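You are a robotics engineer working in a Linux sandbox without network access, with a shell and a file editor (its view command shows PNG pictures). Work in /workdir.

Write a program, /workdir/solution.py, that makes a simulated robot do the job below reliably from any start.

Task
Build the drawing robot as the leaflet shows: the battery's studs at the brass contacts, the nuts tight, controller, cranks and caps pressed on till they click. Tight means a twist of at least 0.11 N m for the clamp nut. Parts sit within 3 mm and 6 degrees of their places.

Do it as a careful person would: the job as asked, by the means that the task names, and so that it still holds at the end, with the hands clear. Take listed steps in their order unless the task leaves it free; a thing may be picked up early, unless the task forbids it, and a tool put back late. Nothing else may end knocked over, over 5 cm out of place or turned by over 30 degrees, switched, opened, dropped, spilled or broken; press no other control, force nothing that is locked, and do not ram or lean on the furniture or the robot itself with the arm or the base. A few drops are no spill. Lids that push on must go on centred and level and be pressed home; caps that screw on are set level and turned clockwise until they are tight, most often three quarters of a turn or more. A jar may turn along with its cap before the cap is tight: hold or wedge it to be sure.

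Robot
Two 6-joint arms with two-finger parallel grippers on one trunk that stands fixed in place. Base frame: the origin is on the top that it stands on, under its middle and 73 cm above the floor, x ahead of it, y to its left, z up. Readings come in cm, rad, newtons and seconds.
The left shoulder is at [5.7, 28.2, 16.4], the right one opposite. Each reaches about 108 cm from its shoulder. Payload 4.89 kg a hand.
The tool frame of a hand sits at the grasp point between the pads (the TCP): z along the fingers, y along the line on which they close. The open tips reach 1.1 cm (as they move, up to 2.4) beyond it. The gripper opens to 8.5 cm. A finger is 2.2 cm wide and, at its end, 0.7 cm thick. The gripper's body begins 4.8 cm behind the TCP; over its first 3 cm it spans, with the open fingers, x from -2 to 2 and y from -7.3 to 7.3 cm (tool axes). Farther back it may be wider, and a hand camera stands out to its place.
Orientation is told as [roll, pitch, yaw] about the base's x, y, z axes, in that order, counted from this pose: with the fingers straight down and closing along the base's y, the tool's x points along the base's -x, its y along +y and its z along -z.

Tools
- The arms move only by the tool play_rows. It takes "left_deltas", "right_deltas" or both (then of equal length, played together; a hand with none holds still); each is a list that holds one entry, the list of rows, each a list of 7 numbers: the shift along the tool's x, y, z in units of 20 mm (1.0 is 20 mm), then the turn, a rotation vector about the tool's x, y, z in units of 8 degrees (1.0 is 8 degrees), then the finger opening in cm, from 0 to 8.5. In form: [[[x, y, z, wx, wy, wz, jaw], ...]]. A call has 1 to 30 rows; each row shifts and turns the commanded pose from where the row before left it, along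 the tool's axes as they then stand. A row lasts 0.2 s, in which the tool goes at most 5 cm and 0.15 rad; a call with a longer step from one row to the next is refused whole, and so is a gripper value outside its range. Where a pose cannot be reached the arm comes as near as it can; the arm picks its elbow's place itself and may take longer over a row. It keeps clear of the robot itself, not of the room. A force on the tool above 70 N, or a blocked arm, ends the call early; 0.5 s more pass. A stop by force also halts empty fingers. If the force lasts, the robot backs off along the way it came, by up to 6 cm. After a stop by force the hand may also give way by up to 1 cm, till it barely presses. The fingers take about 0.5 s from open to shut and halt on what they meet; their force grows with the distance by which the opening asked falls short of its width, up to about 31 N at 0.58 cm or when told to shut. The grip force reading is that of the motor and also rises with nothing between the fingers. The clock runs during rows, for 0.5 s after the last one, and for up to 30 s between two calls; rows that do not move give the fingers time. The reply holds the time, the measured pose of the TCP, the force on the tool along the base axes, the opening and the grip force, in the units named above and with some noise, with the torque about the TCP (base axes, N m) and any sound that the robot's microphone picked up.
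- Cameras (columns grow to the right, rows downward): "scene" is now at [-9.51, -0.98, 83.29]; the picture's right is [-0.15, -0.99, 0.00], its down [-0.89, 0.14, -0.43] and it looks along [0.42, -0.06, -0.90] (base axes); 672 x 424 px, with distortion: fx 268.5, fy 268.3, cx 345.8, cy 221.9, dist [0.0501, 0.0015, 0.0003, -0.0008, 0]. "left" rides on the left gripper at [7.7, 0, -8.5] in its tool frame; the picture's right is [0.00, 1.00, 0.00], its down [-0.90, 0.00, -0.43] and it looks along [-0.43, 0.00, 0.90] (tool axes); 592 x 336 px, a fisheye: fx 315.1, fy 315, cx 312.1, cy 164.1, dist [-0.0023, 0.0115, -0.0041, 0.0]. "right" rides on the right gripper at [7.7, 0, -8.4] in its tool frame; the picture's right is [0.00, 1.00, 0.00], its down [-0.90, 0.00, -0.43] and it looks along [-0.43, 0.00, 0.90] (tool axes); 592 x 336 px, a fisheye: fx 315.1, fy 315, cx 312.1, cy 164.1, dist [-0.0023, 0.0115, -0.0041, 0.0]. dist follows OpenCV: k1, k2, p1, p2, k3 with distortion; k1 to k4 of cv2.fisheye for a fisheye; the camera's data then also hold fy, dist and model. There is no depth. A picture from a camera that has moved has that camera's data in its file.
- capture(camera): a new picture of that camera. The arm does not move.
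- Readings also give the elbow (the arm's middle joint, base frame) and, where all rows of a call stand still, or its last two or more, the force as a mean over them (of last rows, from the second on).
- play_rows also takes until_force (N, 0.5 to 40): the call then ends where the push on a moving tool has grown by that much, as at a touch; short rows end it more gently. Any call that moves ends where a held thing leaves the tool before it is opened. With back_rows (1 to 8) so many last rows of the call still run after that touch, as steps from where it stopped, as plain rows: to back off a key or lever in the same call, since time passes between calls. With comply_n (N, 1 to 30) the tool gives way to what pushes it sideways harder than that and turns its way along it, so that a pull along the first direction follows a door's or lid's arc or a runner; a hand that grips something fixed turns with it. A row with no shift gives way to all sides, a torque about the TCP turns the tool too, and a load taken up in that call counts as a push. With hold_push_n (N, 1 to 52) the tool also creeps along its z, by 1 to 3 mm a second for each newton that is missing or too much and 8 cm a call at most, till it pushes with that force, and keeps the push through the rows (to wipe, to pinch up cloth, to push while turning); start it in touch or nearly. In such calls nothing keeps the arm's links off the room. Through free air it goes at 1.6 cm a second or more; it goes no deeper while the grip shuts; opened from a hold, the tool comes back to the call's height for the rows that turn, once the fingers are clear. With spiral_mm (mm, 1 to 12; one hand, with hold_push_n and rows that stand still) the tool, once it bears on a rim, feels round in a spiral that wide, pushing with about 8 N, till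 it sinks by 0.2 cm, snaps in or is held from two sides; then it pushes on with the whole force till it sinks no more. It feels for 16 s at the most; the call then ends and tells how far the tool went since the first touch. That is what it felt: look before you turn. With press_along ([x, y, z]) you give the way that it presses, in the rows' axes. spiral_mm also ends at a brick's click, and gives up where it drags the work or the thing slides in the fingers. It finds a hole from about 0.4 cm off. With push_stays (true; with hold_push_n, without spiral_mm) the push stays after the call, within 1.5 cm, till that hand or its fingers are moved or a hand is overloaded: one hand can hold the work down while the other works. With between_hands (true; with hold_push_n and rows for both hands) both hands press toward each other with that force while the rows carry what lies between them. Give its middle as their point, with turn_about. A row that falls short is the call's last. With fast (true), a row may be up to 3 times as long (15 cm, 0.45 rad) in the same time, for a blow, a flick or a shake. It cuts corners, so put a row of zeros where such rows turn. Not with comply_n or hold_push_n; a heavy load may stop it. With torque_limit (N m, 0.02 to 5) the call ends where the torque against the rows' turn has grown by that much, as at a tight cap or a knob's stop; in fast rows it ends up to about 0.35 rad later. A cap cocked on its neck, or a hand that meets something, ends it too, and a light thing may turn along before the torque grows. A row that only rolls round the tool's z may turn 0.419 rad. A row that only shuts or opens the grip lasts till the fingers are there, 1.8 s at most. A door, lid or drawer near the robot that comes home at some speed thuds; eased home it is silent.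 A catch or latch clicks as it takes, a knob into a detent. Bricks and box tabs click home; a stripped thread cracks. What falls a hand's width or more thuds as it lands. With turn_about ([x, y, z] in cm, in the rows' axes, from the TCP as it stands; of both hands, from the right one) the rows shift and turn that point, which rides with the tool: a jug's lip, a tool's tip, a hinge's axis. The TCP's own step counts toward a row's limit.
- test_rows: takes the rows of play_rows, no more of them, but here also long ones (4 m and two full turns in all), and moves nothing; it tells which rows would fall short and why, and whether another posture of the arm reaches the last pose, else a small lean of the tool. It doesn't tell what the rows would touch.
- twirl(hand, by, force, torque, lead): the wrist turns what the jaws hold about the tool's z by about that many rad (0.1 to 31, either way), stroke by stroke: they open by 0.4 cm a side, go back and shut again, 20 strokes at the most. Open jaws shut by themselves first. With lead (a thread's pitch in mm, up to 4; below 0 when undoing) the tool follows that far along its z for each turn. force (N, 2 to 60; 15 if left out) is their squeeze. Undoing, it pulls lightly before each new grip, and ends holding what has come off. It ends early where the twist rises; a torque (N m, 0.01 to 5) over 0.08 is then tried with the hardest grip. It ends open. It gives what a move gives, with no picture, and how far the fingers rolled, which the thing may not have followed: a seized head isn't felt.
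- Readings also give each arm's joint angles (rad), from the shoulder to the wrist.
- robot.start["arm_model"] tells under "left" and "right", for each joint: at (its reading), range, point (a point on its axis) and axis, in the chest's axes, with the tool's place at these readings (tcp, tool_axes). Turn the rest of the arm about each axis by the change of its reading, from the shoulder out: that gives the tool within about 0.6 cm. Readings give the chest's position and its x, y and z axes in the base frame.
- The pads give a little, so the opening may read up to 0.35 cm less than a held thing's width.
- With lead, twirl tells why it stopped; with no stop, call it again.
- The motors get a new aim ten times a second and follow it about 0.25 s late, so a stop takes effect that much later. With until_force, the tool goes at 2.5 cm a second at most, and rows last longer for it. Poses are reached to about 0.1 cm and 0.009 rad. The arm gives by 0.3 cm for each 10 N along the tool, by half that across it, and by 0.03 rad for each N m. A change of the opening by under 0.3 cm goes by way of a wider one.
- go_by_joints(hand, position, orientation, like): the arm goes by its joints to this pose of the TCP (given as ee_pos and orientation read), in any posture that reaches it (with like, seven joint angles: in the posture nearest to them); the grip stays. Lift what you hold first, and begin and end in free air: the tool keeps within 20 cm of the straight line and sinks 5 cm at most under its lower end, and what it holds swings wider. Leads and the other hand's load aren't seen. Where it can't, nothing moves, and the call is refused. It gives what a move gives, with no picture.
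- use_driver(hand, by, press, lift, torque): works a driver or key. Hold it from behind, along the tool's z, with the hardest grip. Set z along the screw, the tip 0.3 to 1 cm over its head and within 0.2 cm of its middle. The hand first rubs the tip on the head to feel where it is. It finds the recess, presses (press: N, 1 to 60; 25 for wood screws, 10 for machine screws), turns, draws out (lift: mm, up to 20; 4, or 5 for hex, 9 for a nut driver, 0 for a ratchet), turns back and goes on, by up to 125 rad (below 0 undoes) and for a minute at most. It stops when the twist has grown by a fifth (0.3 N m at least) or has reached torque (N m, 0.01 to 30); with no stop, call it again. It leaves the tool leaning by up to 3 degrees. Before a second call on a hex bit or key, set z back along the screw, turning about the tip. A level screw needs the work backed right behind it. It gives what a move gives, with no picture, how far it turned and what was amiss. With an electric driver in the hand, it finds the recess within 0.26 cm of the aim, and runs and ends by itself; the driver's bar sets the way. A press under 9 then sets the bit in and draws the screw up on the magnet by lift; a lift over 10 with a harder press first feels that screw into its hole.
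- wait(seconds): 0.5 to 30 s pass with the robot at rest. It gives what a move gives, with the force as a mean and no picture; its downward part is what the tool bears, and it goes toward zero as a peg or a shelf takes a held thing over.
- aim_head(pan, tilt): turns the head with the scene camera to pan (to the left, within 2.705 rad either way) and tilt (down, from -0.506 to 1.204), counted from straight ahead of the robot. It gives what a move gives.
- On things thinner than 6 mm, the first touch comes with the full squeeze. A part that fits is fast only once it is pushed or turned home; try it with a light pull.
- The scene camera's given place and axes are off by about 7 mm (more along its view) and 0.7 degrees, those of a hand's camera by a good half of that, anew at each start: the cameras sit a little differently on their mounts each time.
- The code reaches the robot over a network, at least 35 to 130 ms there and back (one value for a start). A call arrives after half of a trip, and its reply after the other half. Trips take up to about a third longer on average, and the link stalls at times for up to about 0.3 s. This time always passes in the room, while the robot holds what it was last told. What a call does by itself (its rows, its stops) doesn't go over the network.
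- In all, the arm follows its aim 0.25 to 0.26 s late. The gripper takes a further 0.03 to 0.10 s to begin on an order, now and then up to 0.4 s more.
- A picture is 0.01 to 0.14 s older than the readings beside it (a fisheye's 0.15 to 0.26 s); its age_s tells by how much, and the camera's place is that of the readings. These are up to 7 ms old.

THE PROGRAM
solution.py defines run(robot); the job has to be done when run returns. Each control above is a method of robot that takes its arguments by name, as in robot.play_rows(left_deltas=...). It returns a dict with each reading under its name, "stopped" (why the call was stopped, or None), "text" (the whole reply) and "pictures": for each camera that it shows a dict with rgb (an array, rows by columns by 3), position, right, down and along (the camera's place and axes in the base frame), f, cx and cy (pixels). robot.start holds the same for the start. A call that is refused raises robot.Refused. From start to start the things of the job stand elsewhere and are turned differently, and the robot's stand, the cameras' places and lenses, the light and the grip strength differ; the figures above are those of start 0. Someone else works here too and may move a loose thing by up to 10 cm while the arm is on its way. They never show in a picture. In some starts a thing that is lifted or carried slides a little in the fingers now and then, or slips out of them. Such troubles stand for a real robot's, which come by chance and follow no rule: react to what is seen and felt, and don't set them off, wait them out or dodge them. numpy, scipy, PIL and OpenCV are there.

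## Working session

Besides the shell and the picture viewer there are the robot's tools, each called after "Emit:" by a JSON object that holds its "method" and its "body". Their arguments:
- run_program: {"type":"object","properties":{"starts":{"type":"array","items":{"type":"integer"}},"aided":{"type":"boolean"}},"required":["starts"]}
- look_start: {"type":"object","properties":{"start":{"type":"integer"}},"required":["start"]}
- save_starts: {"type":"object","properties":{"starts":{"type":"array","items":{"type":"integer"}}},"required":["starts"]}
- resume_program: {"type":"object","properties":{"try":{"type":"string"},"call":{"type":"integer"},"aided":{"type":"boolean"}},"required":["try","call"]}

Start 0 reads:
time_s: 0.0
left_ee_pos: [38.37, 28.2, 26.26]
left_orientation: [0.0, -0.501, 0.0]
left_contact_force: [0.3, -0.2, 0.5]
left_wrist_torque: [0.01, 0.01, 0.01]
left_opening: 8.52
left_grip_force: 0.0
left_joint angles: [0.019, -0.667, 0.0, 2.419, 2.251, 1.58, 0.017]
left_elbow: [-20.12, 41.77, 50.08]
right_ee_pos: [57.89, -18.5, 26.28]
right_orientation: [0.0, 0.0, 0.0]
right_contact_force: [-0.2, 0.0, -0.3]
right_wrist_torque: [0.02, 0.01, 0.0]
right_opening: 8.52
right_grip_force: 0.0
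right_joint angles: [0.187, 0.164, 0.0, 1.609, 1.773, 1.571, 0.187]
right_elbow: [12.85, -40.22, 58.29]
chest position: [0.01, 0.01, 16.4]
chest axes: [[1.0, 0.0, 0.0], [0.0, 1.0, 0.0], [0.0, 0.0, 1.0]]
head pan, tilt: [-0.152, 1.129]
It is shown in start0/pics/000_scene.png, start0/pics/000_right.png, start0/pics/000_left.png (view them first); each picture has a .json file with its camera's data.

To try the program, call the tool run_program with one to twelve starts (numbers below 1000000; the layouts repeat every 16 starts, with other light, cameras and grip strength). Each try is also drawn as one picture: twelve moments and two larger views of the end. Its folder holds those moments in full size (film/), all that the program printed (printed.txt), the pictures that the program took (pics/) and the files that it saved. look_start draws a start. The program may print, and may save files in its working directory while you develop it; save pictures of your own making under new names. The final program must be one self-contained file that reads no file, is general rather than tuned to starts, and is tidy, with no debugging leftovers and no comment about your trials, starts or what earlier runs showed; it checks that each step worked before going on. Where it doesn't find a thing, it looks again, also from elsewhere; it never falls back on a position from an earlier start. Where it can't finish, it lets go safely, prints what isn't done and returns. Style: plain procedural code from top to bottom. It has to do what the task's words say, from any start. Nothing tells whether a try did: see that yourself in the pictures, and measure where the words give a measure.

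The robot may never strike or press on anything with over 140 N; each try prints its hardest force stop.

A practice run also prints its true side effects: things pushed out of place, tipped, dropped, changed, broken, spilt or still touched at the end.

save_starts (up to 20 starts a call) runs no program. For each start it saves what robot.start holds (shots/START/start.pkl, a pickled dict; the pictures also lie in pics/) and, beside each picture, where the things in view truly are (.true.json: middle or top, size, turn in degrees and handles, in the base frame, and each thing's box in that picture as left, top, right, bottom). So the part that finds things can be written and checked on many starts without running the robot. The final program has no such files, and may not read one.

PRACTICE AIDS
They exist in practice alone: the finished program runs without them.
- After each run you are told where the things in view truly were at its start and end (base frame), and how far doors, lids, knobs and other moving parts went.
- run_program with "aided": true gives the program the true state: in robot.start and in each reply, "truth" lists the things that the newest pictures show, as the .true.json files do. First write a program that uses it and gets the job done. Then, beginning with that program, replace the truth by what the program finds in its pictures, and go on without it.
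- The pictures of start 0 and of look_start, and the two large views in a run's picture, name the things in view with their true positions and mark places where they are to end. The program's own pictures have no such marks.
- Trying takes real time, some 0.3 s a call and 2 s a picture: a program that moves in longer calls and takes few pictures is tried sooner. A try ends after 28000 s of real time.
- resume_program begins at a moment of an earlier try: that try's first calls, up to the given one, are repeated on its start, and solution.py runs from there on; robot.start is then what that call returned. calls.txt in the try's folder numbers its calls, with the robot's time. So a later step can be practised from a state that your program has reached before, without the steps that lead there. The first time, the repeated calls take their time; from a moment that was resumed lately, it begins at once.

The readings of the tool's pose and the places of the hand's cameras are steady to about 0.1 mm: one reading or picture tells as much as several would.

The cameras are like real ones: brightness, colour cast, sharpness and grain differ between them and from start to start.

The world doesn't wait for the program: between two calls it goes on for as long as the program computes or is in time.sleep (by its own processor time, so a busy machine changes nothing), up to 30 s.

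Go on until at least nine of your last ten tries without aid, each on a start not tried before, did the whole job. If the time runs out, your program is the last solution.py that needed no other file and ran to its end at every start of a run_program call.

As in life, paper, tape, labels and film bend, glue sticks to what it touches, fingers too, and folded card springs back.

```bash
cd /workdir; ls -laR . | head -50; cat start0/pics/*.json; nproc; free -g; python3 -c "import cv2, scipy, numpy; print(cv2.__version__, scipy.__version__, numpy.__version__)"; pip list 2>/dev/null | head -80
```

```text
.:
total 16
drwxr-xr-x  4 agent agent 4096 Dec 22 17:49 .
drwxr-xr-x 22 root  root  4096 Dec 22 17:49 ..
drwxr-xr-x  2 agent agent 4096 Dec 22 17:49 pics
drwxr-xr-x  3 agent agent 4096 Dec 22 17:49 start0

./pics:
total 8
drwxr-xr-x 2 agent agent 4096 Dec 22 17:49 .
drwxr-xr-x 4 agent agent 4096 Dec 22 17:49 ..

./start0:
total 12
drwxr-xr-x 3 agent agent 4096 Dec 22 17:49 .
drwxr-xr-x 4 agent agent 4096 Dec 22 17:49 ..
drwxr-xr-x 2 agent agent 4096 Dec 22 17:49 pics

./start0/pics:
total 960
drwxr-xr-x 2 agent agent   4096 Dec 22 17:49 .
drwxr-xr-x 3 agent agent   4096 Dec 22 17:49 ..
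-rw-r--r-- 1 agent agent    267 Jan  1  1970 000_left.json
-rw-r--r-- 1 agent agent 280814 Jan  1  1970 000_left.png
-rw-r--r-- 1 agent agent    261 Jan  1  1970 000_right.json
-rw-r--r-- 1 agent agent 250918 Jan  1  1970 000_right.png
-rw-r--r-- 1 agent agent    273 Jan  1  1970 000_scene.json
-rw-r--r-- 1 agent agent 424509 Jan  1  1970 000_scene.png
{"position": [27.51, 28.19, 29.97], "right": [0.0001, 1.0, -0.0011], "down": [0.5873, 0.0009, 0.8094], "along": [0.8094, -0.0006, -0.5873], "f": 315.1, "cx": 312.1, "cy": 164.1, "fy": 315.0, "dist": [-0.0023, 0.0115, -0.0041, 0.0], "model": "fisheye", "age_s": 0.192}{"position": [50.16, -18.57, 34.77], "right": [0.0, 1.0, -0.0011], "down": [0.9033, 0.0004, 0.429], "along": [0.429, -0.001, -0.9033], "f": 315.1, "cx": 312.1, "cy": 164.1, "fy": 315.0, "dist": [-0.0023, 0.0115, -0.0041, 0.0], "model": "fisheye", "age_s": 0.18}{"position": [-9.51, -0.98, 83.29], "right": [-0.1506, -0.9886, 0.0], "down": [-0.8935, 0.1361, -0.428], "along": [0.4231, -0.0645, -0.9038], "f": 268.5, "cx": 345.8, "cy": 221.9, "fy": 268.3, "dist": [0.0501, 0.0015, 0.0003, -0.0008, 0], "model": "radial", "age_s": 0.049}2
               total        used        free      shared  buff/cache   available
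Mem:               3           0           3           0           0           3
Swap:              0           0           0
4.12.0 1.16.1 2.3.5
```

View /workdir/start0/pics/000_scene.png

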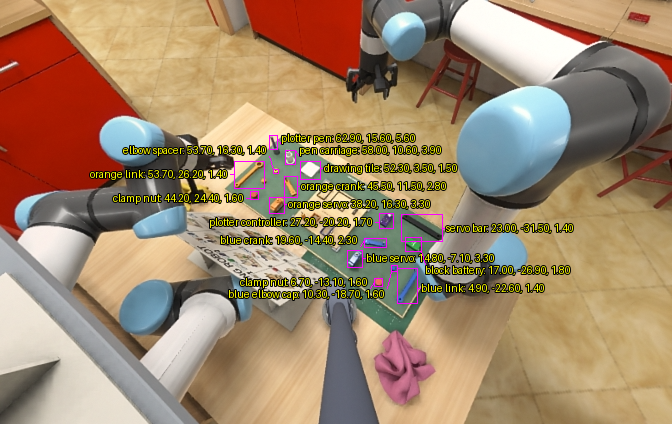

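View /workdir/start0/pics/000_right.png

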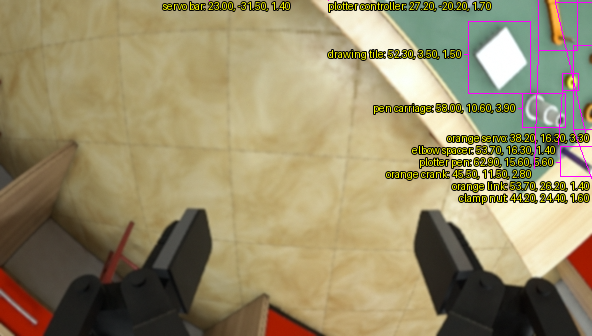

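View /workdir/start0/pics/000_left.png

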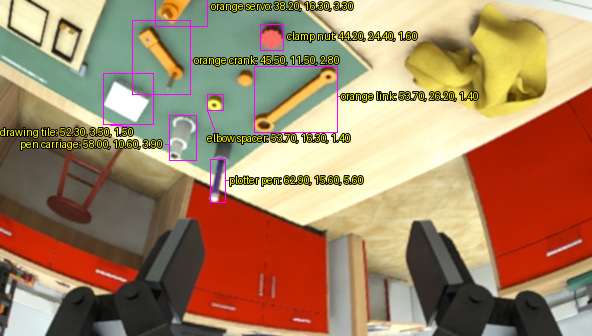

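Emit:
{"method": "save_starts", "body": {"starts": [0,1,2,3,4,5,6,7,8,9,10,11,12,13,14,15]}}

```text
shots/0: start.pkl, pics/000_scene.true.json, pics/000_right.true.json, pics/000_left.true.json
shots/1: start.pkl, pics/000_scene.true.json, pics/000_right.true.json, pics/000_left.true.json
shots/2: start.pkl, pics/000_scene.true.json, pics/000_right.true.json, pics/000_left.true.json
shots/3: start.pkl, pics/000_scene.true.json, pics/000_right.true.json, pics/000_left.true.json
shots/4: start.pkl, pics/000_scene.true.json, pics/000_right.true.json, pics/000_left.true.json
shots/5: start.pkl, pics/000_scene.true.json, pics/000_right.true.json, pics/000_left.true.json
shots/6: start.pkl, pics/000_scene.true.json, pics/000_right.true.json, pics/000_left.true.json
shots/7: start.pkl, pics/000_scene.true.json, pics/000_right.true.json, pics/000_left.true.json
shots/8: start.pkl, pics/000_scene.true.json, pics/000_right.true.json, pics/000_left.true.json
shots/9: start.pkl, pics/000_scene.true.json, pics/000_right.true.json, pics/000_left.true.json
shots/10: start.pkl, pics/000_scene.true.json, pics/000_right.true.json, pics/000_left.true.json
shots/11: start.pkl, pics/000_scene.true.json, pics/000_right.true.json, pics/000_left.true.json
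shots/12: start.pkl, pics/000_scene.true.json, pics/000_right.true.json, pics/000_left.true.json
shots/13: start.pkl, pics/000_scene.true.json, pics/000_right.true.json, pics/000_left.true.json
shots/14: start.pkl, pics/000_scene.true.json, pics/000_right.true.json, pics/000_left.true.json
shots/15: start.pkl, pics/000_scene.true.json, pics/000_right.true.json, pics/000_left.true.json
```

Emit:
{"method": "look_start", "body": {"start": 1}}

```text
time_s: 0.0
left_ee_pos: [54.55, 13.13, 32.29]
left_orientation: [0.0, 0.0, 0.0]
left_contact_force: [-0.5, 0.2, 0.0]
left_wrist_torque: [-0.01, 0.03, 0.03]
left_opening: 8.51
left_grip_force: 0.2
left_joint angles: [0.297, 0.136, 0.0, 1.487, 1.623, 1.571, 0.297]
left_elbow: [11.05, 39.78, 58.39]
right_ee_pos: [38.38, -28.19, 27.19]
right_orientation: [0.0, -0.501, 0.0]
right_contact_force: [0.4, -0.6, 0.5]
right_wrist_torque: [-0.02, -0.02, 0.03]
right_opening: 8.51
right_grip_force: 0.1
right_joint angles: [0.019, -0.674, 0.0, 2.398, 2.224, 1.58, 0.017]
right_elbow: [-20.24, -41.82, 49.62]
chest position: [0.01, 0.02, 16.41]
chest axes: [[1.0, 0.0, 0.0], [0.0, 1.0, 0.0], [0.0, 0.0, 1.0]]
head pan, tilt: [-0.063, 1.114]
pictures: runs/002_start1/pics/000_scene.png, runs/002_start1/pics/000_right.png, runs/002_start1/pics/000_left.png
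```

```bash
cd /workdir; ls -R shots/0; cat shots/0/pics/000_scene.true.json; python3 -c "
import pickle
d=pickle.load(open('shots/0/start.pkl','rb'))
for k,v in d.items():
    if k=='pictures':
        for c,p in v.items(): print(c,{a:(b if a!='rgb' else b.shape) for a,b in p.items()})
    else: print(k,':',v)
"
```

```text
shots/0:
pics
start.pkl

shots/0/pics:
000_left.json
000_left.png
000_left.true.json
000_right.json
000_right.png
000_right.true.json
000_scene.json
000_scene.png
000_scene.true.json
{"time_s": 0.0, "things": [{"name": "blue servo", "centre": [14.8, -7.1, 3.3], "size": [2.0, 5.3, 4.8], "yaw": 45.0, "tilt": 0, "foot_top_z": [0.9, 5.8], "box": [347, 250, 362, 267]}, {"name": "blue link", "centre": [4.9, -22.6, 1.4], "size": [13.8, 2.7, 1.0], "yaw": -45.0, "tilt": 0, "foot_top_z": [0.9, 1.9], "box": [397, 268, 417, 303]}, {"name": "orange servo", "centre": [38.2, 16.3, 3.3], "size": [2.0, 5.3, 4.8], "yaw": 45.0, "tilt": 0, "foot_top_z": [0.9, 5.8], "box": [269, 197, 284, 213]}, {"name": "orange link", "centre": [53.7, 26.2, 1.4], "size": [13.8, 2.7, 1.0], "yaw": -45.0, "tilt": 0, "foot_top_z": [0.9, 1.9], "box": [234, 161, 264, 188]}, {"name": "servo bar", "centre": [23.0, -31.5, 1.4], "size": [14.2, 1.8, 1.0], "yaw": 45.0, "tilt": 0, "foot_top_z": [0.9, 1.9], "box": [401, 214, 442, 241]}, {"name": "elbow spacer", "centre": [53.7, 16.3, 1.4], "size": [1.8, 1.8, 1.0], "yaw": 45.0, "tilt": 0, "foot_top_z": [0.9, 1.9], "box": [273, 169, 278, 173]}, {"name": "drawing tile", "centre": [52.3, 3.5, 1.5], "size": [5.4, 5.4, 1.2], "yaw": 45.0, "tilt": 0, "foot_top_z": [0.9, 2.1], "box": [300, 161, 320, 179]}, {"name": "pen carriage", "centre": [58.0, 10.6, 3.9], "size": [3.4, 3.4, 5.9], "yaw": 45.0, "tilt": 0, "foot_top_z": [0.9, 6.8], "box": [285, 150, 295, 164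]}, {"name": "plotter pen", "centre": [62.9, 15.6, 5.6], "size": [1.0, 1.0, 9.4], "yaw": 45.0, "tilt": 0, "foot_top_z": [0.9, 10.3], "box": [269, 135, 277, 149]}, {"name": "block battery", "centre": [17.0, -26.9, 1.8], "size": [2.6, 4.9, 1.7], "yaw": 135.0, "tilt": 0, "foot_top_z": [0.9, 2.6], "box": [405, 237, 421, 251]}, {"name": "plotter controller", "centre": [27.2, -20.2, 1.7], "size": [2.6, 4.6, 1.7], "yaw": 45.0, "tilt": 0, "foot_top_z": [0.9, 2.6], "box": [379, 213, 393, 228]}, {"name": "clamp nut", "centre": [6.7, -13.1, 1.6], "size": [2.3, 2.3, 1.4], "yaw": 45.0, "tilt": 0, "foot_top_z": [0.9, 2.3], "box": [374, 278, 382, 286]}, {"name": "clamp nut", "centre": [44.2, 24.4, 1.6], "size": [2.3, 2.3, 1.4], "yaw": 45.0, "tilt": 0, "foot_top_z": [0.9, 2.3], "box": [250, 191, 258, 199]}, {"name": "blue crank", "centre": [19.6, -14.4, 2.3], "size": [7.1, 4.4, 2.9], "yaw": 45.0, "tilt": 0, "foot_top_z": [0.9, 3.8], "box": [364, 238, 386, 247]}, {"name": "orange crank", "centre": [45.5, 11.5, 2.8], "size": [7.1, 4.4, 3.9], "yaw": 45.0, "tilt": 0, "foot_top_z": [0.9, 4.8], "box": [284, 176, 297, 197]}, {"name": "blue elbow cap", "centre": [10.3, -18.7, 1.6], "size": [1.6, 1.6, 1.3], "yaw": 45.0, "tilt": 0, "foot_top_z": [0.9, 2.2], "box": [391, 265, 397, 271]}]}stopped : None
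text : time_s: 0.0
left_ee_pos: [38.37, 28.2, 26.26]
left_orientation: [0.0, -0.501, 0.0]
left_contact_force: [0.3, -0.2, 0.5]
left_wrist_torque: [0.01, 0.01, 0.01]
left_opening: 8.52
left_grip_force: 0.0
left_joint angles: [0.019, -0.667, 0.0, 2.419, 2.251, 1.58, 0.017]
left_elbow: [-20.12, 41.77, 50.08]
right_ee_pos: [57.89, -18.5, 26.28]
right_orientation: [0.0, 0.0, 0.0]
right_contact_force: [-0.2, 0.0, -0.3]
right_wrist_torque: [0.02, 0.01, 0.0]
right_opening: 8.52
right_grip_force: 0.0
right_joint angles: [0.187, 0.164, 0.0, 1.609, 1.773, 1.571, 0.187]
right_elbow: [12.85, -40.22, 58.29]
chest position: [0.01, 0.01, 16.4]
chest axes: [[1.0, 0.0, 0.0], [0.0, 1.0, 0.0], [0.0, 0.0, 1.0]]
head pan, tilt: [-0.152, 1.129]
time_s : 0.0
left_ee_pos : [38.37, 28.2, 26.26]
left_orientation : [0.0, -0.501, 0.0]
left_contact_force : [0.3, -0.2, 0.5]
left_wrist_torque : [0.01, 0.01, 0.01]
left_opening : 8.52
left_grip_force : 0.0
left_joint angles : [0.019, -0.667, 0.0, 2.419, 2.251, 1.58, 0.017]
left_elbow : [-20.12, 41.77, 50.08]
right_ee_pos : [57.89, -18.5, 26.28]
right_orientation : [0.0, 0.0, 0.0]
right_contact_force : [-0.2, 0.0, -0.3]
right_wrist_torque : [0.02, 0.01, 0.0]
right_opening : 8.52
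right_grip_force : 0.0
right_joint angles : [0.187, 0.164, 0.0, 1.609, 1.773, 1.571, 0.187]
right_elbow : [12.85, -40.22, 58.29]
chest position : [0.01, 0.01, 16.4]
chest axes : [[1.0, 0.0, 0.0], [0.0, 1.0, 0.0], [0.0, 0.0, 1.0]]
head pan, tilt : [-0.152, 1.129]
scene {'position': array([-9.51, -0.98, 83.29]), 'right': array([-0.1506, -0.9886,  0.    ]), 'down': array([-0.8935,  0.1361, -0.428 ]), 'along': array([ 0.4231, -0.0645, -0.9038]), 'f': 268.5, 'cx': 345.8, 'cy': 221.9, 'fy': 268.3, 'dist': array([ 0.0501,  0.0015,  0.0003, -0.0008,  0.    ]), 'model': 'radial', 'age_s': 0.049, 'rgb': (424, 672, 3)}
right {'position': array([ 50.16, -18.57,  34.77]), 'right': array([ 0.    ,  1.    , -0.0011]), 'down': array([9.033e-01, 4.000e-04, 4.290e-01]), 'along': array([ 0.429 , -0.001 , -0.9033]), 'f': 315.1, 'cx': 312.1, 'cy': 164.1, 'fy': 315.0, 'dist': array([-0.0023,  0.0115, -0.0041,  0.    ]), 'model': 'fisheye', 'age_s': 0.18, 'rgb': (336, 592, 3)}
left {'position': array([27.51, 28.19, 29.97]), 'right': array([ 1.0e-04,  1.0e+00, -1.1e-03]), 'down': array([0.5873, 0.0009, 0.8094]), 'along': array([ 8.094e-01, -6.000e-04, -5.873e-01]), 'f': 315.1, 'cx': 312.1, 'cy': 164.1, 'fy': 315.0, 'dist': array([-0.0023,  0.0115, -0.0041,  0.    ]), 'model': 'fisheye', 'age_s': 0.192, 'rgb': (336, 592, 3)}
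arm_model : {'left': {'at': [0.01902, -0.66759, 0.0, 2.41955, 2.252, 1.58005, 0.01676], 'range': [[-2.96706, 2.96706], [-1.65806, 1.95477], [0.0, 0.0], [0.03491, 2.86234], [-1.15192, 4.76475], [-2.96706, 2.96706], [-3.05433, 3.05433]], 'point': [[6.0, 42.0, 0.0], [5.74, 28.2, 0.0], [5.74, 28.2, 0.0], [-20.32, 41.8, 33.38], [18.23, 41.07, 26.32], [17.99, 28.37, 26.32], [31.56, 28.2, 22.34]], 'axis': [[0.0, 0.0, -1.0], [0.0191, 0.9998, 0.0], [0.0, 0.0, 0.0], [0.0191, 0.9998, 0.0], [-0.0191, -0.9998, 0.0], [0.8774, -0.0167, 0.4795], [-0.4795, -0.0001, 0.8775]], 'slides': [False, False, False, False, False, False, False], 'tcp': [38.37, 28.2, 9.87], 'tool_axes': [[-0.8775, 0.0, -0.4795], [-0.0001, 1.0, 0.0], [0.4795, 0.0001, -0.8775]]}, 'right': {'at': [0.18745, 0.16354, 0.0, 1.60884, 1.77273, 1.5708, 0.18745], 'range': [[-2.96706, 2.96706], [-1.65806, 1.95477], [0.0, 0.0], [0.03491, 2.86234], [-1.15192, 4.76475], [-2.96706, 2.96706], [-3.05433, 3.05433]], 'point': [[6.0, -42.0, 0.0], [3.43, -28.44, 0.0], [3.43, -28.44, 0.0], [12.67, -40.02, 41.94], [50.4, -32.86, 34.09], [48.03, -20.39, 34.09], [57.86, -18.52, 24.09]], 'axis': [[0.0, 0.0, 1.0], [-0.1864, 0.9825, 0.0], [0.0, 0.0, 0.0], [-0.1864, 0.9825, 0.0], [0.1864, -0.9825, 0.0], [-0.9825, -0.1864, -0.0005], [0.0004, 0.0001, -1.0]], 'slides': [False, False, False, False, False, False, False], 'tcp': [57.87, -18.52, 9.89], 'tool_axes': [[-1.0, -0.0001, -0.0004], [-0.0001, 1.0, 0.0001], [0.0004, 0.0001, -1.0]]}}
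```

View /workdir/runs/002_start1/pics/000_scene.png

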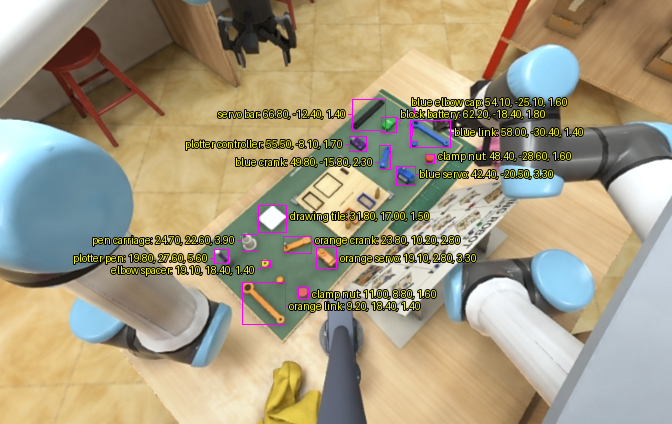

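```bash
cd /workdir; python3 -c "
import json,pickle
import numpy as np
for s in range(16):
    T={}
    print('--',s)
    d=pickle.load(open(f'shots/{s}/start.pkl','rb'))
    print(d['left_ee_pos'],d['left_orientation'],d['right_ee_pos'],d['right_orientation'],d['chest position'],d['head pan, tilt'], d['pictures']['scene']['position'])
    for c in ['scene','left','right']:
        for t in json.load(open(f'shots/{s}/pics/000_{c}.true.json'))['things']:
            T[(t['name'],tuple(t['centre']))]=t
    for k in sorted(T): print('   ',k,T[k]['size'],T[k]['yaw'],[ (a,b) for a,b in T[k].items() if a not in ('name','centre','size','yaw','box','tilt')]) if s<4 else None
    if s>=4: print([ (k,T[k]['yaw']) for k in sorted(T) if 'servo' in k[0]])
"
python3 -c "
import cv2,numpy as np
ims=[cv2.imread(f'/workdir/shots/{s}/pics/000_scene.png') for s in range(16)]
cv2.imwrite('/tmp/a.png',np.vstack([np.hstack(ims[i*2:i*2+2]) for i in range(0,3)]))
cv2.imwrite('/tmp/b.png',np.vstack([np.hstack(ims[i*2:i*2+2]) for i in range(3,6)]))
cv2.imwrite('/tmp/c.png',np.vstack([np.hstack(ims[i*2:i*2+2]) for i in range(6,8)]))
"
```

```text
-- 0
[38.37, 28.2, 26.26] [0.0, -0.501, 0.0] [57.89, -18.5, 26.28] [0.0, 0.0, 0.0] [0.01, 0.01, 16.4] [-0.152, 1.129] [-9.51 -0.98 83.29]
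    ('block battery', (17.0, -26.9, 1.8)) [2.6, 4.9, 1.7] 135.0 [('foot_top_z', [0.9, 2.6])]
    ('blue crank', (19.6, -14.4, 2.3)) [7.1, 4.4, 2.9] 45.0 [('foot_top_z', [0.9, 3.8])]
    ('blue elbow cap', (10.3, -18.7, 1.6)) [1.6, 1.6, 1.3] 45.0 [('foot_top_z', [0.9, 2.2])]
    ('blue link', (4.9, -22.6, 1.4)) [13.8, 2.7, 1.0] -45.0 [('foot_top_z', [0.9, 1.9])]
    ('blue servo', (14.8, -7.1, 3.3)) [2.0, 5.3, 4.8] 45.0 [('foot_top_z', [0.9, 5.8])]
    ('clamp nut', (6.7, -13.1, 1.6)) [2.3, 2.3, 1.4] 45.0 [('foot_top_z', [0.9, 2.3])]
    ('clamp nut', (44.2, 24.4, 1.6)) [2.3, 2.3, 1.4] 45.0 [('foot_top_z', [0.9, 2.3])]
    ('drawing tile', (52.3, 3.5, 1.5)) [5.4, 5.4, 1.2] 45.0 [('foot_top_z', [0.9, 2.1])]
    ('elbow spacer', (53.7, 16.3, 1.4)) [1.8, 1.8, 1.0] 45.0 [('foot_top_z', [0.9, 1.9])]
    ('orange crank', (45.5, 11.5, 2.8)) [7.1, 4.4, 3.9] 45.0 [('foot_top_z', [0.9, 4.8])]
    ('orange link', (53.7, 26.2, 1.4)) [13.8, 2.7, 1.0] -45.0 [('foot_top_z', [0.9, 1.9])]
    ('orange servo', (38.2, 16.3, 3.3)) [2.0, 5.3, 4.8] 45.0 [('foot_top_z', [0.9, 5.8])]
    ('pen carriage', (58.0, 10.6, 3.9)) [3.4, 3.4, 5.9] 45.0 [('foot_top_z', [0.9, 6.8])]
    ('plotter controller', (27.2, -20.2, 1.7)) [2.6, 4.6, 1.7] 45.0 [('foot_top_z', [0.9, 2.6])]
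    ('plotter pen', (62.9, 15.6, 5.6)) [1.0, 1.0, 9.4] 45.0 [('foot_top_z', [0.9, 10.3])]
    ('servo bar', (23.0, -31.5, 1.4)) [14.2, 1.8, 1.0] 45.0 [('foot_top_z', [0.9, 1.9])]
-- 1
[54.55, 13.13, 32.29] [0.0, 0.0, 0.0] [38.38, -28.19, 27.19] [0.0, -0.501, 0.0] [0.01, 0.02, 16.41] [-0.063, 1.114] [-9.43 -0.42 83.6 ]
    ('block battery', (62.2, -18.4, 1.8)) [2.6, 4.9, 1.7] -135.0 [('foot_top_z', [0.9, 2.6])]
    ('blue crank', (49.8, -15.8, 2.3)) [7.1, 4.4, 2.9] 135.0 [('foot_top_z', [0.9, 3.8])]
    ('blue elbow cap', (54.1, -25.1, 1.6)) [1.6, 1.6, 1.3] 135.0 [('foot_top_z', [0.9, 2.2])]
    ('blue link', (58.0, -30.4, 1.4)) [13.8, 2.7, 1.0] 45.0 [('foot_top_z', [0.9, 1.9])]
    ('blue servo', (42.4, -20.5, 3.3)) [2.0, 5.3, 4.8] 135.0 [('foot_top_z', [0.9, 5.8])]
    ('clamp nut', (11.0, 8.8, 1.6)) [2.3, 2.3, 1.4] 135.0 [('foot_top_z', [0.9, 2.3])]
    ('clamp nut', (48.4, -28.6, 1.6)) [2.3, 2.3, 1.4] 135.0 [('foot_top_z', [0.9, 2.3])]
    ('drawing tile', (31.8, 17.0, 1.5)) [5.4, 5.4, 1.2] 135.0 [('foot_top_z', [0.9, 2.1])]
    ('elbow spacer', (19.1, 18.4, 1.4)) [1.8, 1.8, 1.0] 135.0 [('foot_top_z', [0.9, 1.9])]
    ('orange crank', (23.8, 10.2, 2.8)) [7.1, 4.4, 3.9] 135.0 [('foot_top_z', [0.9, 4.8])]
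    ('orange link', (9.2, 18.4, 1.4)) [13.8, 2.7, 1.0] 45.0 [('foot_top_z', [0.9, 1.9])]
    ('orange servo', (19.1, 2.8, 3.3)) [2.0, 5.3, 4.8] 135.0 [('foot_top_z', [0.9, 5.8])]
    ('pen carriage', (24.7, 22.6, 3.9)) [3.4, 3.4, 5.9] 135.0 [('foot_top_z', [0.9, 6.8])]
    ('plotter controller', (55.5, -8.1, 1.7)) [2.6, 4.6, 1.7] 135.0 [('foot_top_z', [0.9, 2.6])]
    ('plotter pen', (19.8, 27.6, 5.6)) [1.0, 1.0, 9.4] 135.0 [('foot_top_z', [0.9, 10.3])]
    ('servo bar', (66.8, -12.4, 1.4)) [14.2, 1.8, 1.0] 135.0 [('foot_top_z', [0.9, 1.9])]
-- 2
[38.37, 28.2, 27.19] [0.0, -0.501, 0.0] [65.29, -28.18, 27.18] [0.0, 0.0, 0.0] [-0.01, -0.0, 16.38] [-0.346, 1.038] [-9.28 -2.42 84.12]
    ('block battery', (17.0, -26.9, 1.8)) [2.6, 4.9, 1.7] 135.0 [('foot_top_z', [0.9, 2.6])]
    ('blue crank', (19.6, -14.4, 2.3)) [7.1, 4.4, 2.9] 45.0 [('foot_top_z', [0.9, 3.8])]
    ('blue elbow cap', (10.3, -18.7, 1.6)) [1.6, 1.6, 1.3] 45.0 [('foot_top_z', [0.9, 2.2])]
    ('blue link', (4.9, -22.6, 1.4)) [13.8, 2.7, 1.0] -45.0 [('foot_top_z', [0.9, 1.9])]
    ('blue servo', (14.8, -7.1, 3.3)) [2.0, 5.3, 4.8] 45.0 [('foot_top_z', [0.9, 5.8])]
    ('clamp nut', (6.7, -13.1, 1.6)) [2.3, 2.3, 1.4] 45.0 [('foot_top_z', [0.9, 2.3])]
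    ('clamp nut', (44.2, 24.4, 1.6)) [2.3, 2.3, 1.4] 45.0 [('foot_top_z', [0.9, 2.3])]
    ('drawing tile', (52.3, 3.5, 1.5)) [5.4, 5.4, 1.2] 45.0 [('foot_top_z', [0.9, 2.1])]
    ('elbow spacer', (53.7, 16.3, 1.4)) [1.8, 1.8, 1.0] 45.0 [('foot_top_z', [0.9, 1.9])]
    ('orange crank', (45.5, 11.5, 2.8)) [7.1, 4.4, 3.9] 45.0 [('foot_top_z', [0.9, 4.8])]
    ('orange link', (53.7, 26.2, 1.4)) [13.8, 2.7, 1.0] -45.0 [('foot_top_z', [0.9, 1.9])]
    ('orange servo', (38.2, 16.3, 3.3)) [2.0, 5.3, 4.8] 45.0 [('foot_top_z', [0.9, 5.8])]
    ('pen carriage', (58.0, 10.6, 3.9)) [3.4, 3.4, 5.9] 45.0 [('foot_top_z', [0.9, 6.8])]
    ('plotter controller', (27.2, -20.2, 1.7)) [2.6, 4.6, 1.7] 45.0 [('foot_top_z', [0.9, 2.6])]
    ('plotter pen', (62.9, 15.6, 5.6)) [1.0, 1.0, 9.4] 45.0 [('foot_top_z', [0.9, 10.3])]
    ('servo bar', (23.0, -31.5, 1.4)) [14.2, 1.8, 1.0] 45.0 [('foot_top_z', [0.9, 1.9])]
-- 3
[38.36, 28.19, 27.21] [0.0, -0.501, 0.0] [55.41, -8.86, 28.27] [0.002, 0.0, 0.0] [0.01, -0.01, 16.41] [0.094, 1.08] [-9.2   0.65 83.82]
    ('block battery', (24.0, -19.8, 1.8)) [2.6, 4.9, 1.7] 135.0 [('foot_top_z', [0.9, 2.6])]
    ('blue crank', (26.6, -7.3, 2.3)) [7.1, 4.4, 2.9] 45.0 [('foot_top_z', [0.9, 3.8])]
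    ('blue elbow cap', (17.3, -11.7, 1.6)) [1.6, 1.6, 1.3] 45.0 [('foot_top_z', [0.9, 2.2])]
    ('blue link', (12.0, -15.5, 1.4)) [13.8, 2.7, 1.0] -45.0 [('foot_top_z', [0.9, 1.9])]
    ('blue servo', (21.9, 0.0, 3.3)) [2.0, 5.3, 4.8] 45.0 [('foot_top_z', [0.9, 5.8])]
    ('clamp nut', (13.8, -6.0, 1.6)) [2.3, 2.3, 1.4] 45.0 [('foot_top_z', [0.9, 2.3])]
    ('clamp nut', (51.3, 31.5, 1.6)) [2.3, 2.3, 1.4] 45.0 [('foot_top_z', [0.9, 2.3])]
    ('drawing tile', (59.4, 10.6, 1.5)) [5.4, 5.4, 1.2] 45.0 [('foot_top_z', [0.9, 2.1])]
    ('elbow spacer', (60.8, 23.3, 1.4)) [1.8, 1.8, 1.0] 45.0 [('foot_top_z', [0.9, 1.9])]
    ('orange crank', (52.6, 18.6, 2.8)) [7.1, 4.4, 3.9] 45.0 [('foot_top_z', [0.9, 4.8])]
    ('orange link', (60.8, 33.3, 1.4)) [13.8, 2.7, 1.0] -45.0 [('foot_top_z', [0.9, 1.9])]
    ('orange servo', (45.3, 23.3, 3.3)) [2.0, 5.3, 4.8] 45.0 [('foot_top_z', [0.9, 5.8])]
    ('pen carriage', (65.1, 17.7, 3.9)) [3.4, 3.4, 5.9] 45.0 [('foot_top_z', [0.9, 6.8])]
    ('plotter controller', (34.3, -13.1, 1.7)) [2.6, 4.6, 1.7] 45.0 [('foot_top_z', [0.9, 2.6])]
    ('plotter pen', (70.0, 22.6, 5.6)) [1.0, 1.0, 9.4] 45.0 [('foot_top_z', [0.9, 10.3])]
    ('servo bar', (30.1, -24.4, 1.4)) [14.2, 1.8, 1.0] 45.0 [('foot_top_z', [0.9, 1.9])]
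-- 4
[38.37, 28.2, 27.2] [0.0, -0.501, 0.0] [66.58, -23.96, 25.38] [0.0, 0.0, 0.0] [0.01, -0.02, 16.4] [0.073, 1.143] [-9.67  0.46 83.4 ]
[(('blue servo', (14.8, -7.1, 3.3)), 45.0), (('orange servo', (38.2, 16.3, 3.3)), 45.0), (('servo bar', (23.0, -31.5, 1.4)), 45.0)]
-- 5
[38.37, 28.21, 27.2] [0.0, -0.501, 0.0] [65.32, -28.19, 27.2] [0.0, 0.0, 0.0] [0.01, 0.01, 16.39] [-0.065, 1.091] [-9.26 -0.43 83.74]
[(('blue servo', (14.8, -7.1, 3.3)), 45.0), (('orange servo', (38.2, 16.3, 3.3)), 45.0), (('servo bar', (23.0, -31.5, 1.4)), 45.0)]
-- 6
[38.36, 28.19, 27.19] [0.0, -0.501, 0.0] [53.31, -17.47, 28.35] [0.0, 0.0, 0.0] [-0.0, 0.01, 16.41] [-0.079, 1.124] [-9.52 -0.52 83.52]
[(('blue servo', (14.8, -7.1, 3.3)), 45.0), (('orange servo', (38.2, 16.3, 3.3)), 45.0), (('servo bar', (23.0, -31.5, 1.4)), 45.0)]
-- 7
[31.71, 22.44, 26.29] [0.0, 0.0, 0.0] [65.33, -28.21, 26.33] [0.0, 0.0, 0.0] [-0.0, 0.0, 16.41] [-0.035, 1.115] [-9.44 -0.23 83.59]
[(('blue servo', (21.9, 0.0, 3.3)), 45.0), (('orange servo', (45.3, 23.3, 3.3)), 45.0), (('servo bar', (30.1, -24.4, 1.4)), 45.0)]
-- 8
[38.36, 28.2, 27.22] [0.0, -0.501, 0.0] [65.34, -28.2, 27.2] [0.0, 0.0, 0.0] [0.01, 0.0, 16.39] [0.127, 1.148] [-9.75  0.79 83.36]
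[(('blue servo', (14.8, -7.1, 3.3)), 45.0), (('orange servo', (38.2, 16.3, 3.3)), 45.0), (('servo bar', (23.0, -31.5, 1.4)), 45.0)]
-- 9
[38.36, 28.21, 27.19] [0.0, -0.501, 0.0] [65.35, -28.19, 27.18] [0.0, 0.0, 0.0] [-0.0, 0.01, 16.39] [0.002, 1.112] [-9.41e+00  1.00e-02  8.36e+01]
[(('blue servo', (21.9, 0.0, 3.3)), 45.0), (('orange servo', (45.3, 23.3, 3.3)), 45.0), (('servo bar', (30.1, -24.4, 1.4)), 45.0)]
-- 10
[38.36, 28.22, 27.19] [0.0, -0.501, 0.0] [62.5, -21.72, 32.11] [0.0, 0.0, 0.0] [0.01, 0.0, 16.4] [-0.286, 1.028] [-9.08 -2.04 84.18]
[(('blue servo', (14.8, -7.1, 3.3)), 45.0), (('orange servo', (38.2, 16.3, 3.3)), 45.0), (('servo bar', (23.0, -31.5, 1.4)), 45.0)]
-- 11
[32.02, 22.03, 22.58] [0.0, 0.0, 0.0] [65.35, -28.16, 27.18] [0.0, 0.0, 0.0] [0.0, -0.02, 16.4] [0.058, 1.187] [-10.01   0.35  83.14]
[(('blue servo', (21.9, 0.0, 3.3)), 45.0), (('orange servo', (45.3, 23.3, 3.3)), 45.0), (('servo bar', (30.1, -24.4, 1.4)), 45.0)]
-- 12
[38.38, 28.21, 26.1] [0.0, -0.499, 0.0] [67.71, -29.14, 26.14] [0.0, 0.0, 0.0] [-0.01, -0.01, 16.4] [-0.405, 1.004] [-9.22 -2.91 84.36]
[(('blue servo', (14.8, -7.1, 3.3)), 45.0), (('orange servo', (38.2, 16.3, 3.3)), 45.0), (('servo bar', (23.0, -31.5, 1.4)), 45.0)]
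-- 13
[37.37, 20.18, 27.19] [-0.135, -0.483, 0.033] [65.34, -28.2, 27.19] [0.0, 0.0, 0.0] [-0.0, 0.01, 16.42] [0.017, 1.122] [-9.49  0.1  83.54]
[(('blue servo', (21.9, 0.0, 3.3)), 45.0), (('orange servo', (45.3, 23.3, 3.3)), 45.0), (('servo bar', (30.1, -24.4, 1.4)), 45.0)]
-- 14
[37.37, 20.19, 27.19] [-0.134, -0.484, 0.033] [65.33, -28.2, 27.18] [0.0, 0.0, 0.0] [-0.0, -0.01, 16.41] [-0.442, 1.201] [-10.68  -2.52  83.05]
[(('blue servo', (14.8, -7.1, 3.3)), 45.0), (('orange servo', (38.2, 16.3, 3.3)), 45.0), (('servo bar', (23.0, -31.5, 1.4)), 45.0)]
-- 15
[38.36, 28.19, 27.22] [0.0, -0.501, 0.0] [65.32, -28.2, 27.22] [0.0, 0.0, 0.0] [0.01, -0.0, 16.4] [-0.126, 1.154] [-9.64 -0.8  83.  ]
[(('blue servo', (14.8, -7.1, 3.3)), 45.0), (('orange servo', (38.2, 16.3, 3.3)), 45.0), (('servo bar', (23.0, -31.5, 1.4)), 45.0)]
```

View /tmp/a.png

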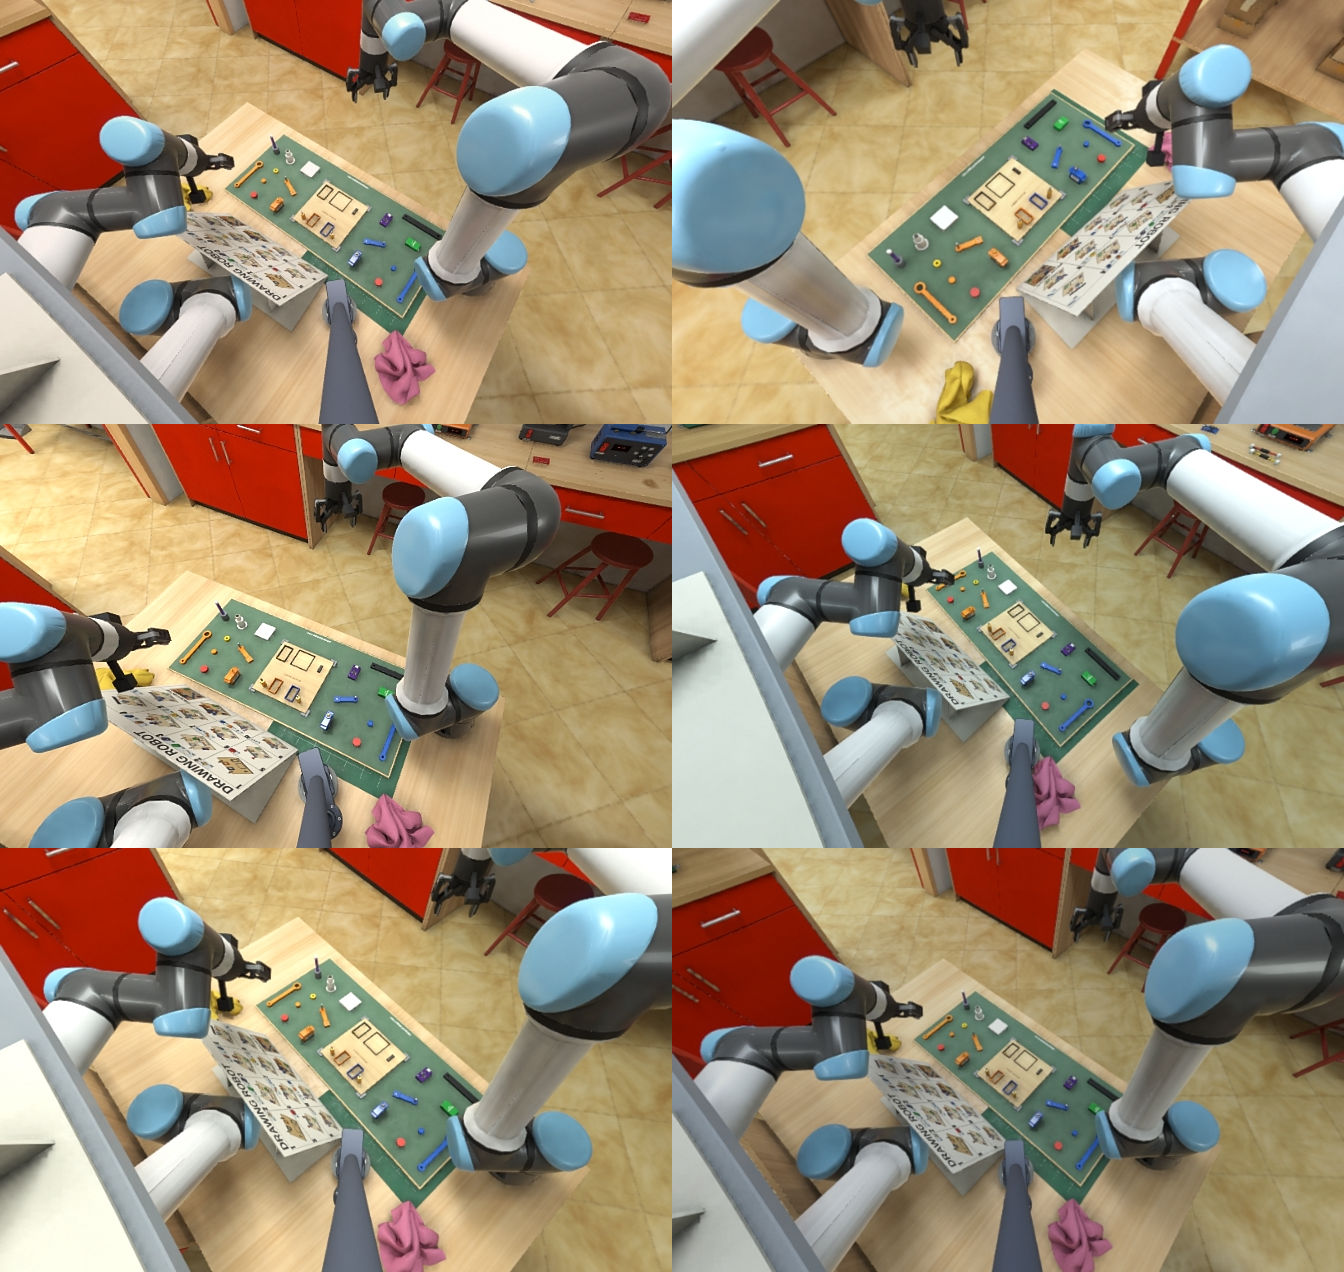

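View /tmp/b.png

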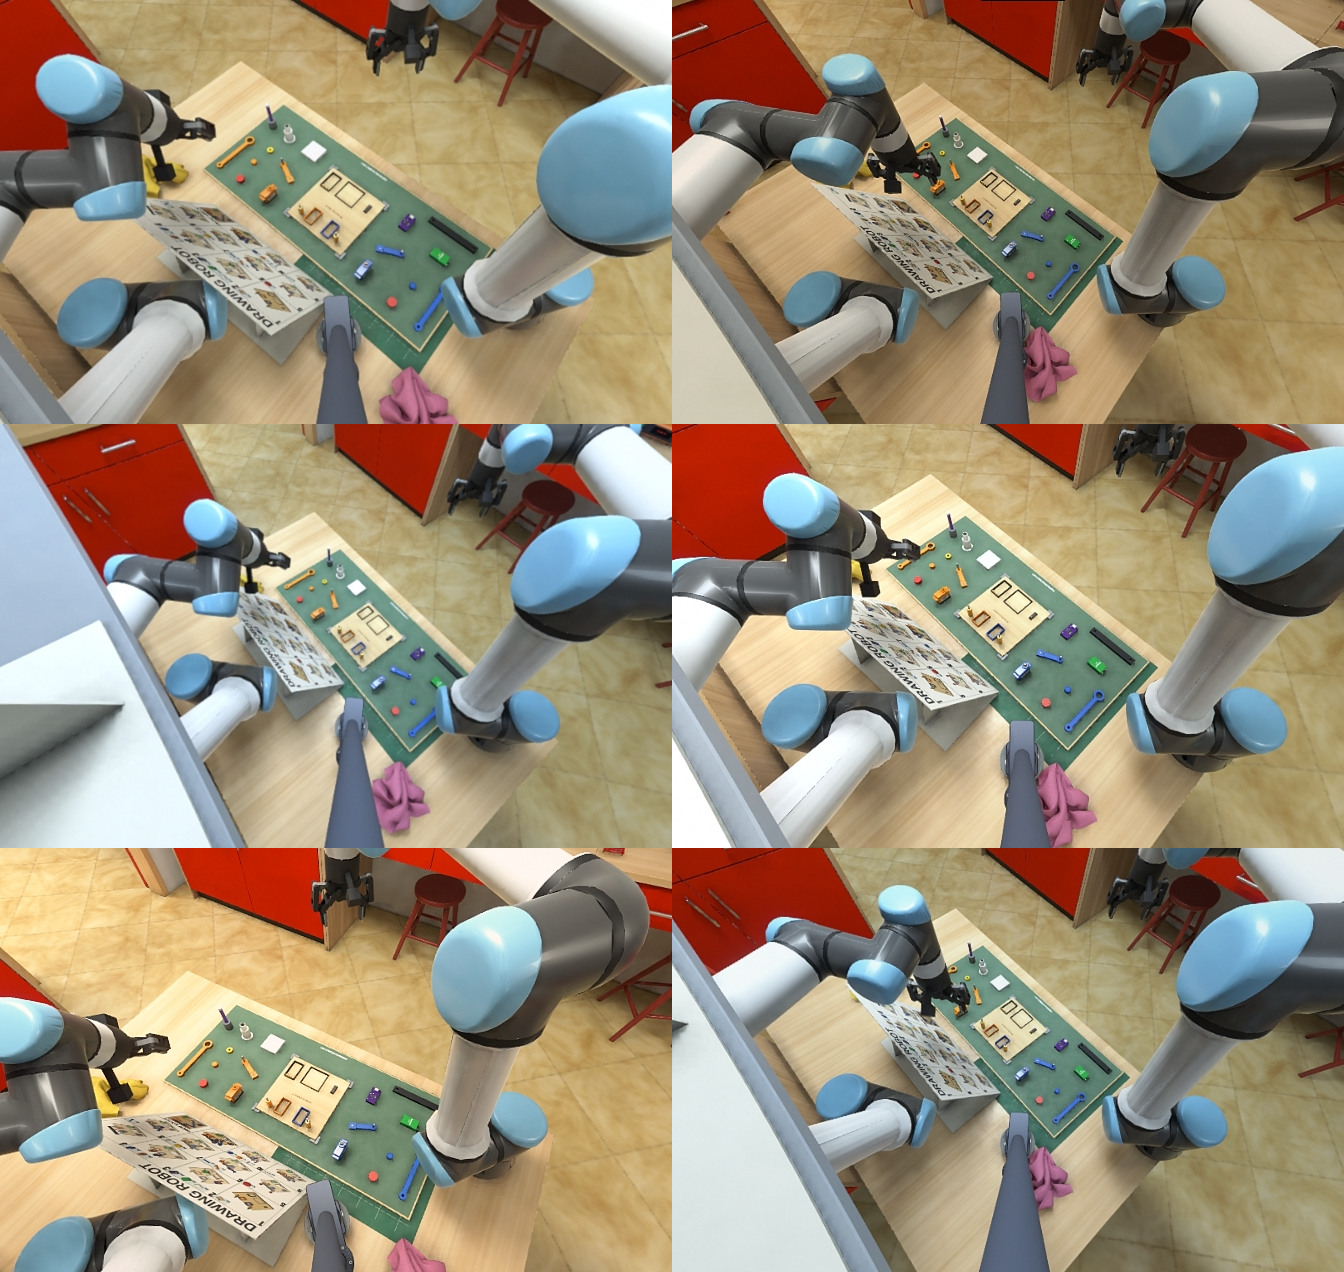

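View /tmp/c.png

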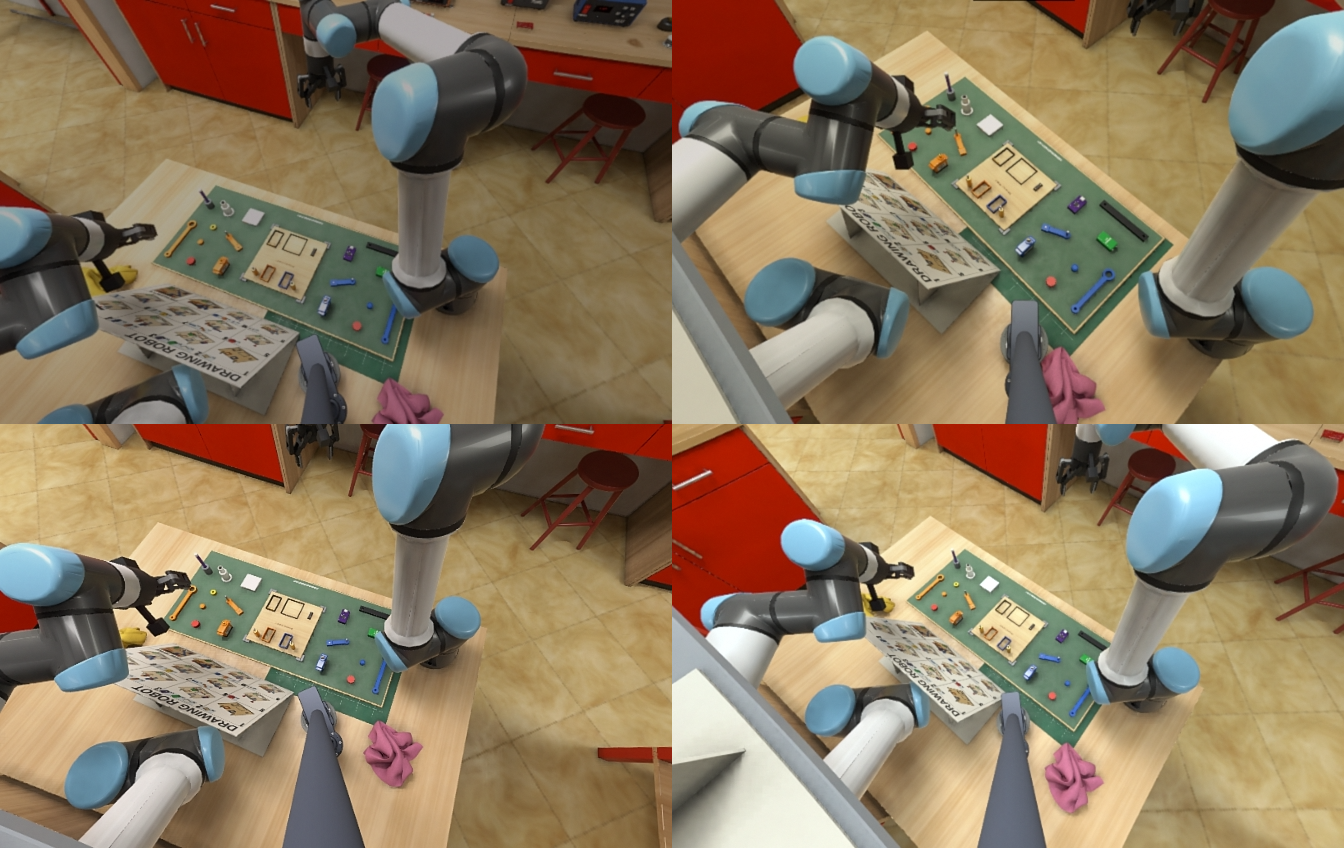

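Emit:
{"method": "save_starts", "body": {"starts": [16,17,18,19,33,49,100,101,257,1001,5003,77777]}}

```text
shots/16: start.pkl, pics/000_scene.true.json, pics/000_right.true.json, pics/000_left.true.json
shots/17: start.pkl, pics/000_scene.true.json, pics/000_right.true.json, pics/000_left.true.json
shots/18: start.pkl, pics/000_scene.true.json, pics/000_right.true.json, pics/000_left.true.json
shots/19: start.pkl, pics/000_scene.true.json, pics/000_right.true.json, pics/000_left.true.json
shots/33: start.pkl, pics/000_scene.true.json, pics/000_right.true.json, pics/000_left.true.json
shots/49: start.pkl, pics/000_scene.true.json, pics/000_right.true.json, pics/000_left.true.json
shots/100: start.pkl, pics/000_scene.true.json, pics/000_right.true.json, pics/000_left.true.json
shots/101: start.pkl, pics/000_scene.true.json, pics/000_right.true.json, pics/000_left.true.json
shots/257: start.pkl, pics/000_scene.true.json, pics/000_right.true.json, pics/000_left.true.json
shots/1001: start.pkl, pics/000_scene.true.json, pics/000_right.true.json, pics/000_left.true.json
shots/5003: start.pkl, pics/000_scene.true.json, pics/000_right.true.json, pics/000_left.true.json
shots/77777: start.pkl, pics/000_scene.true.json, pics/000_right.true.json, pics/000_left.true.json
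```

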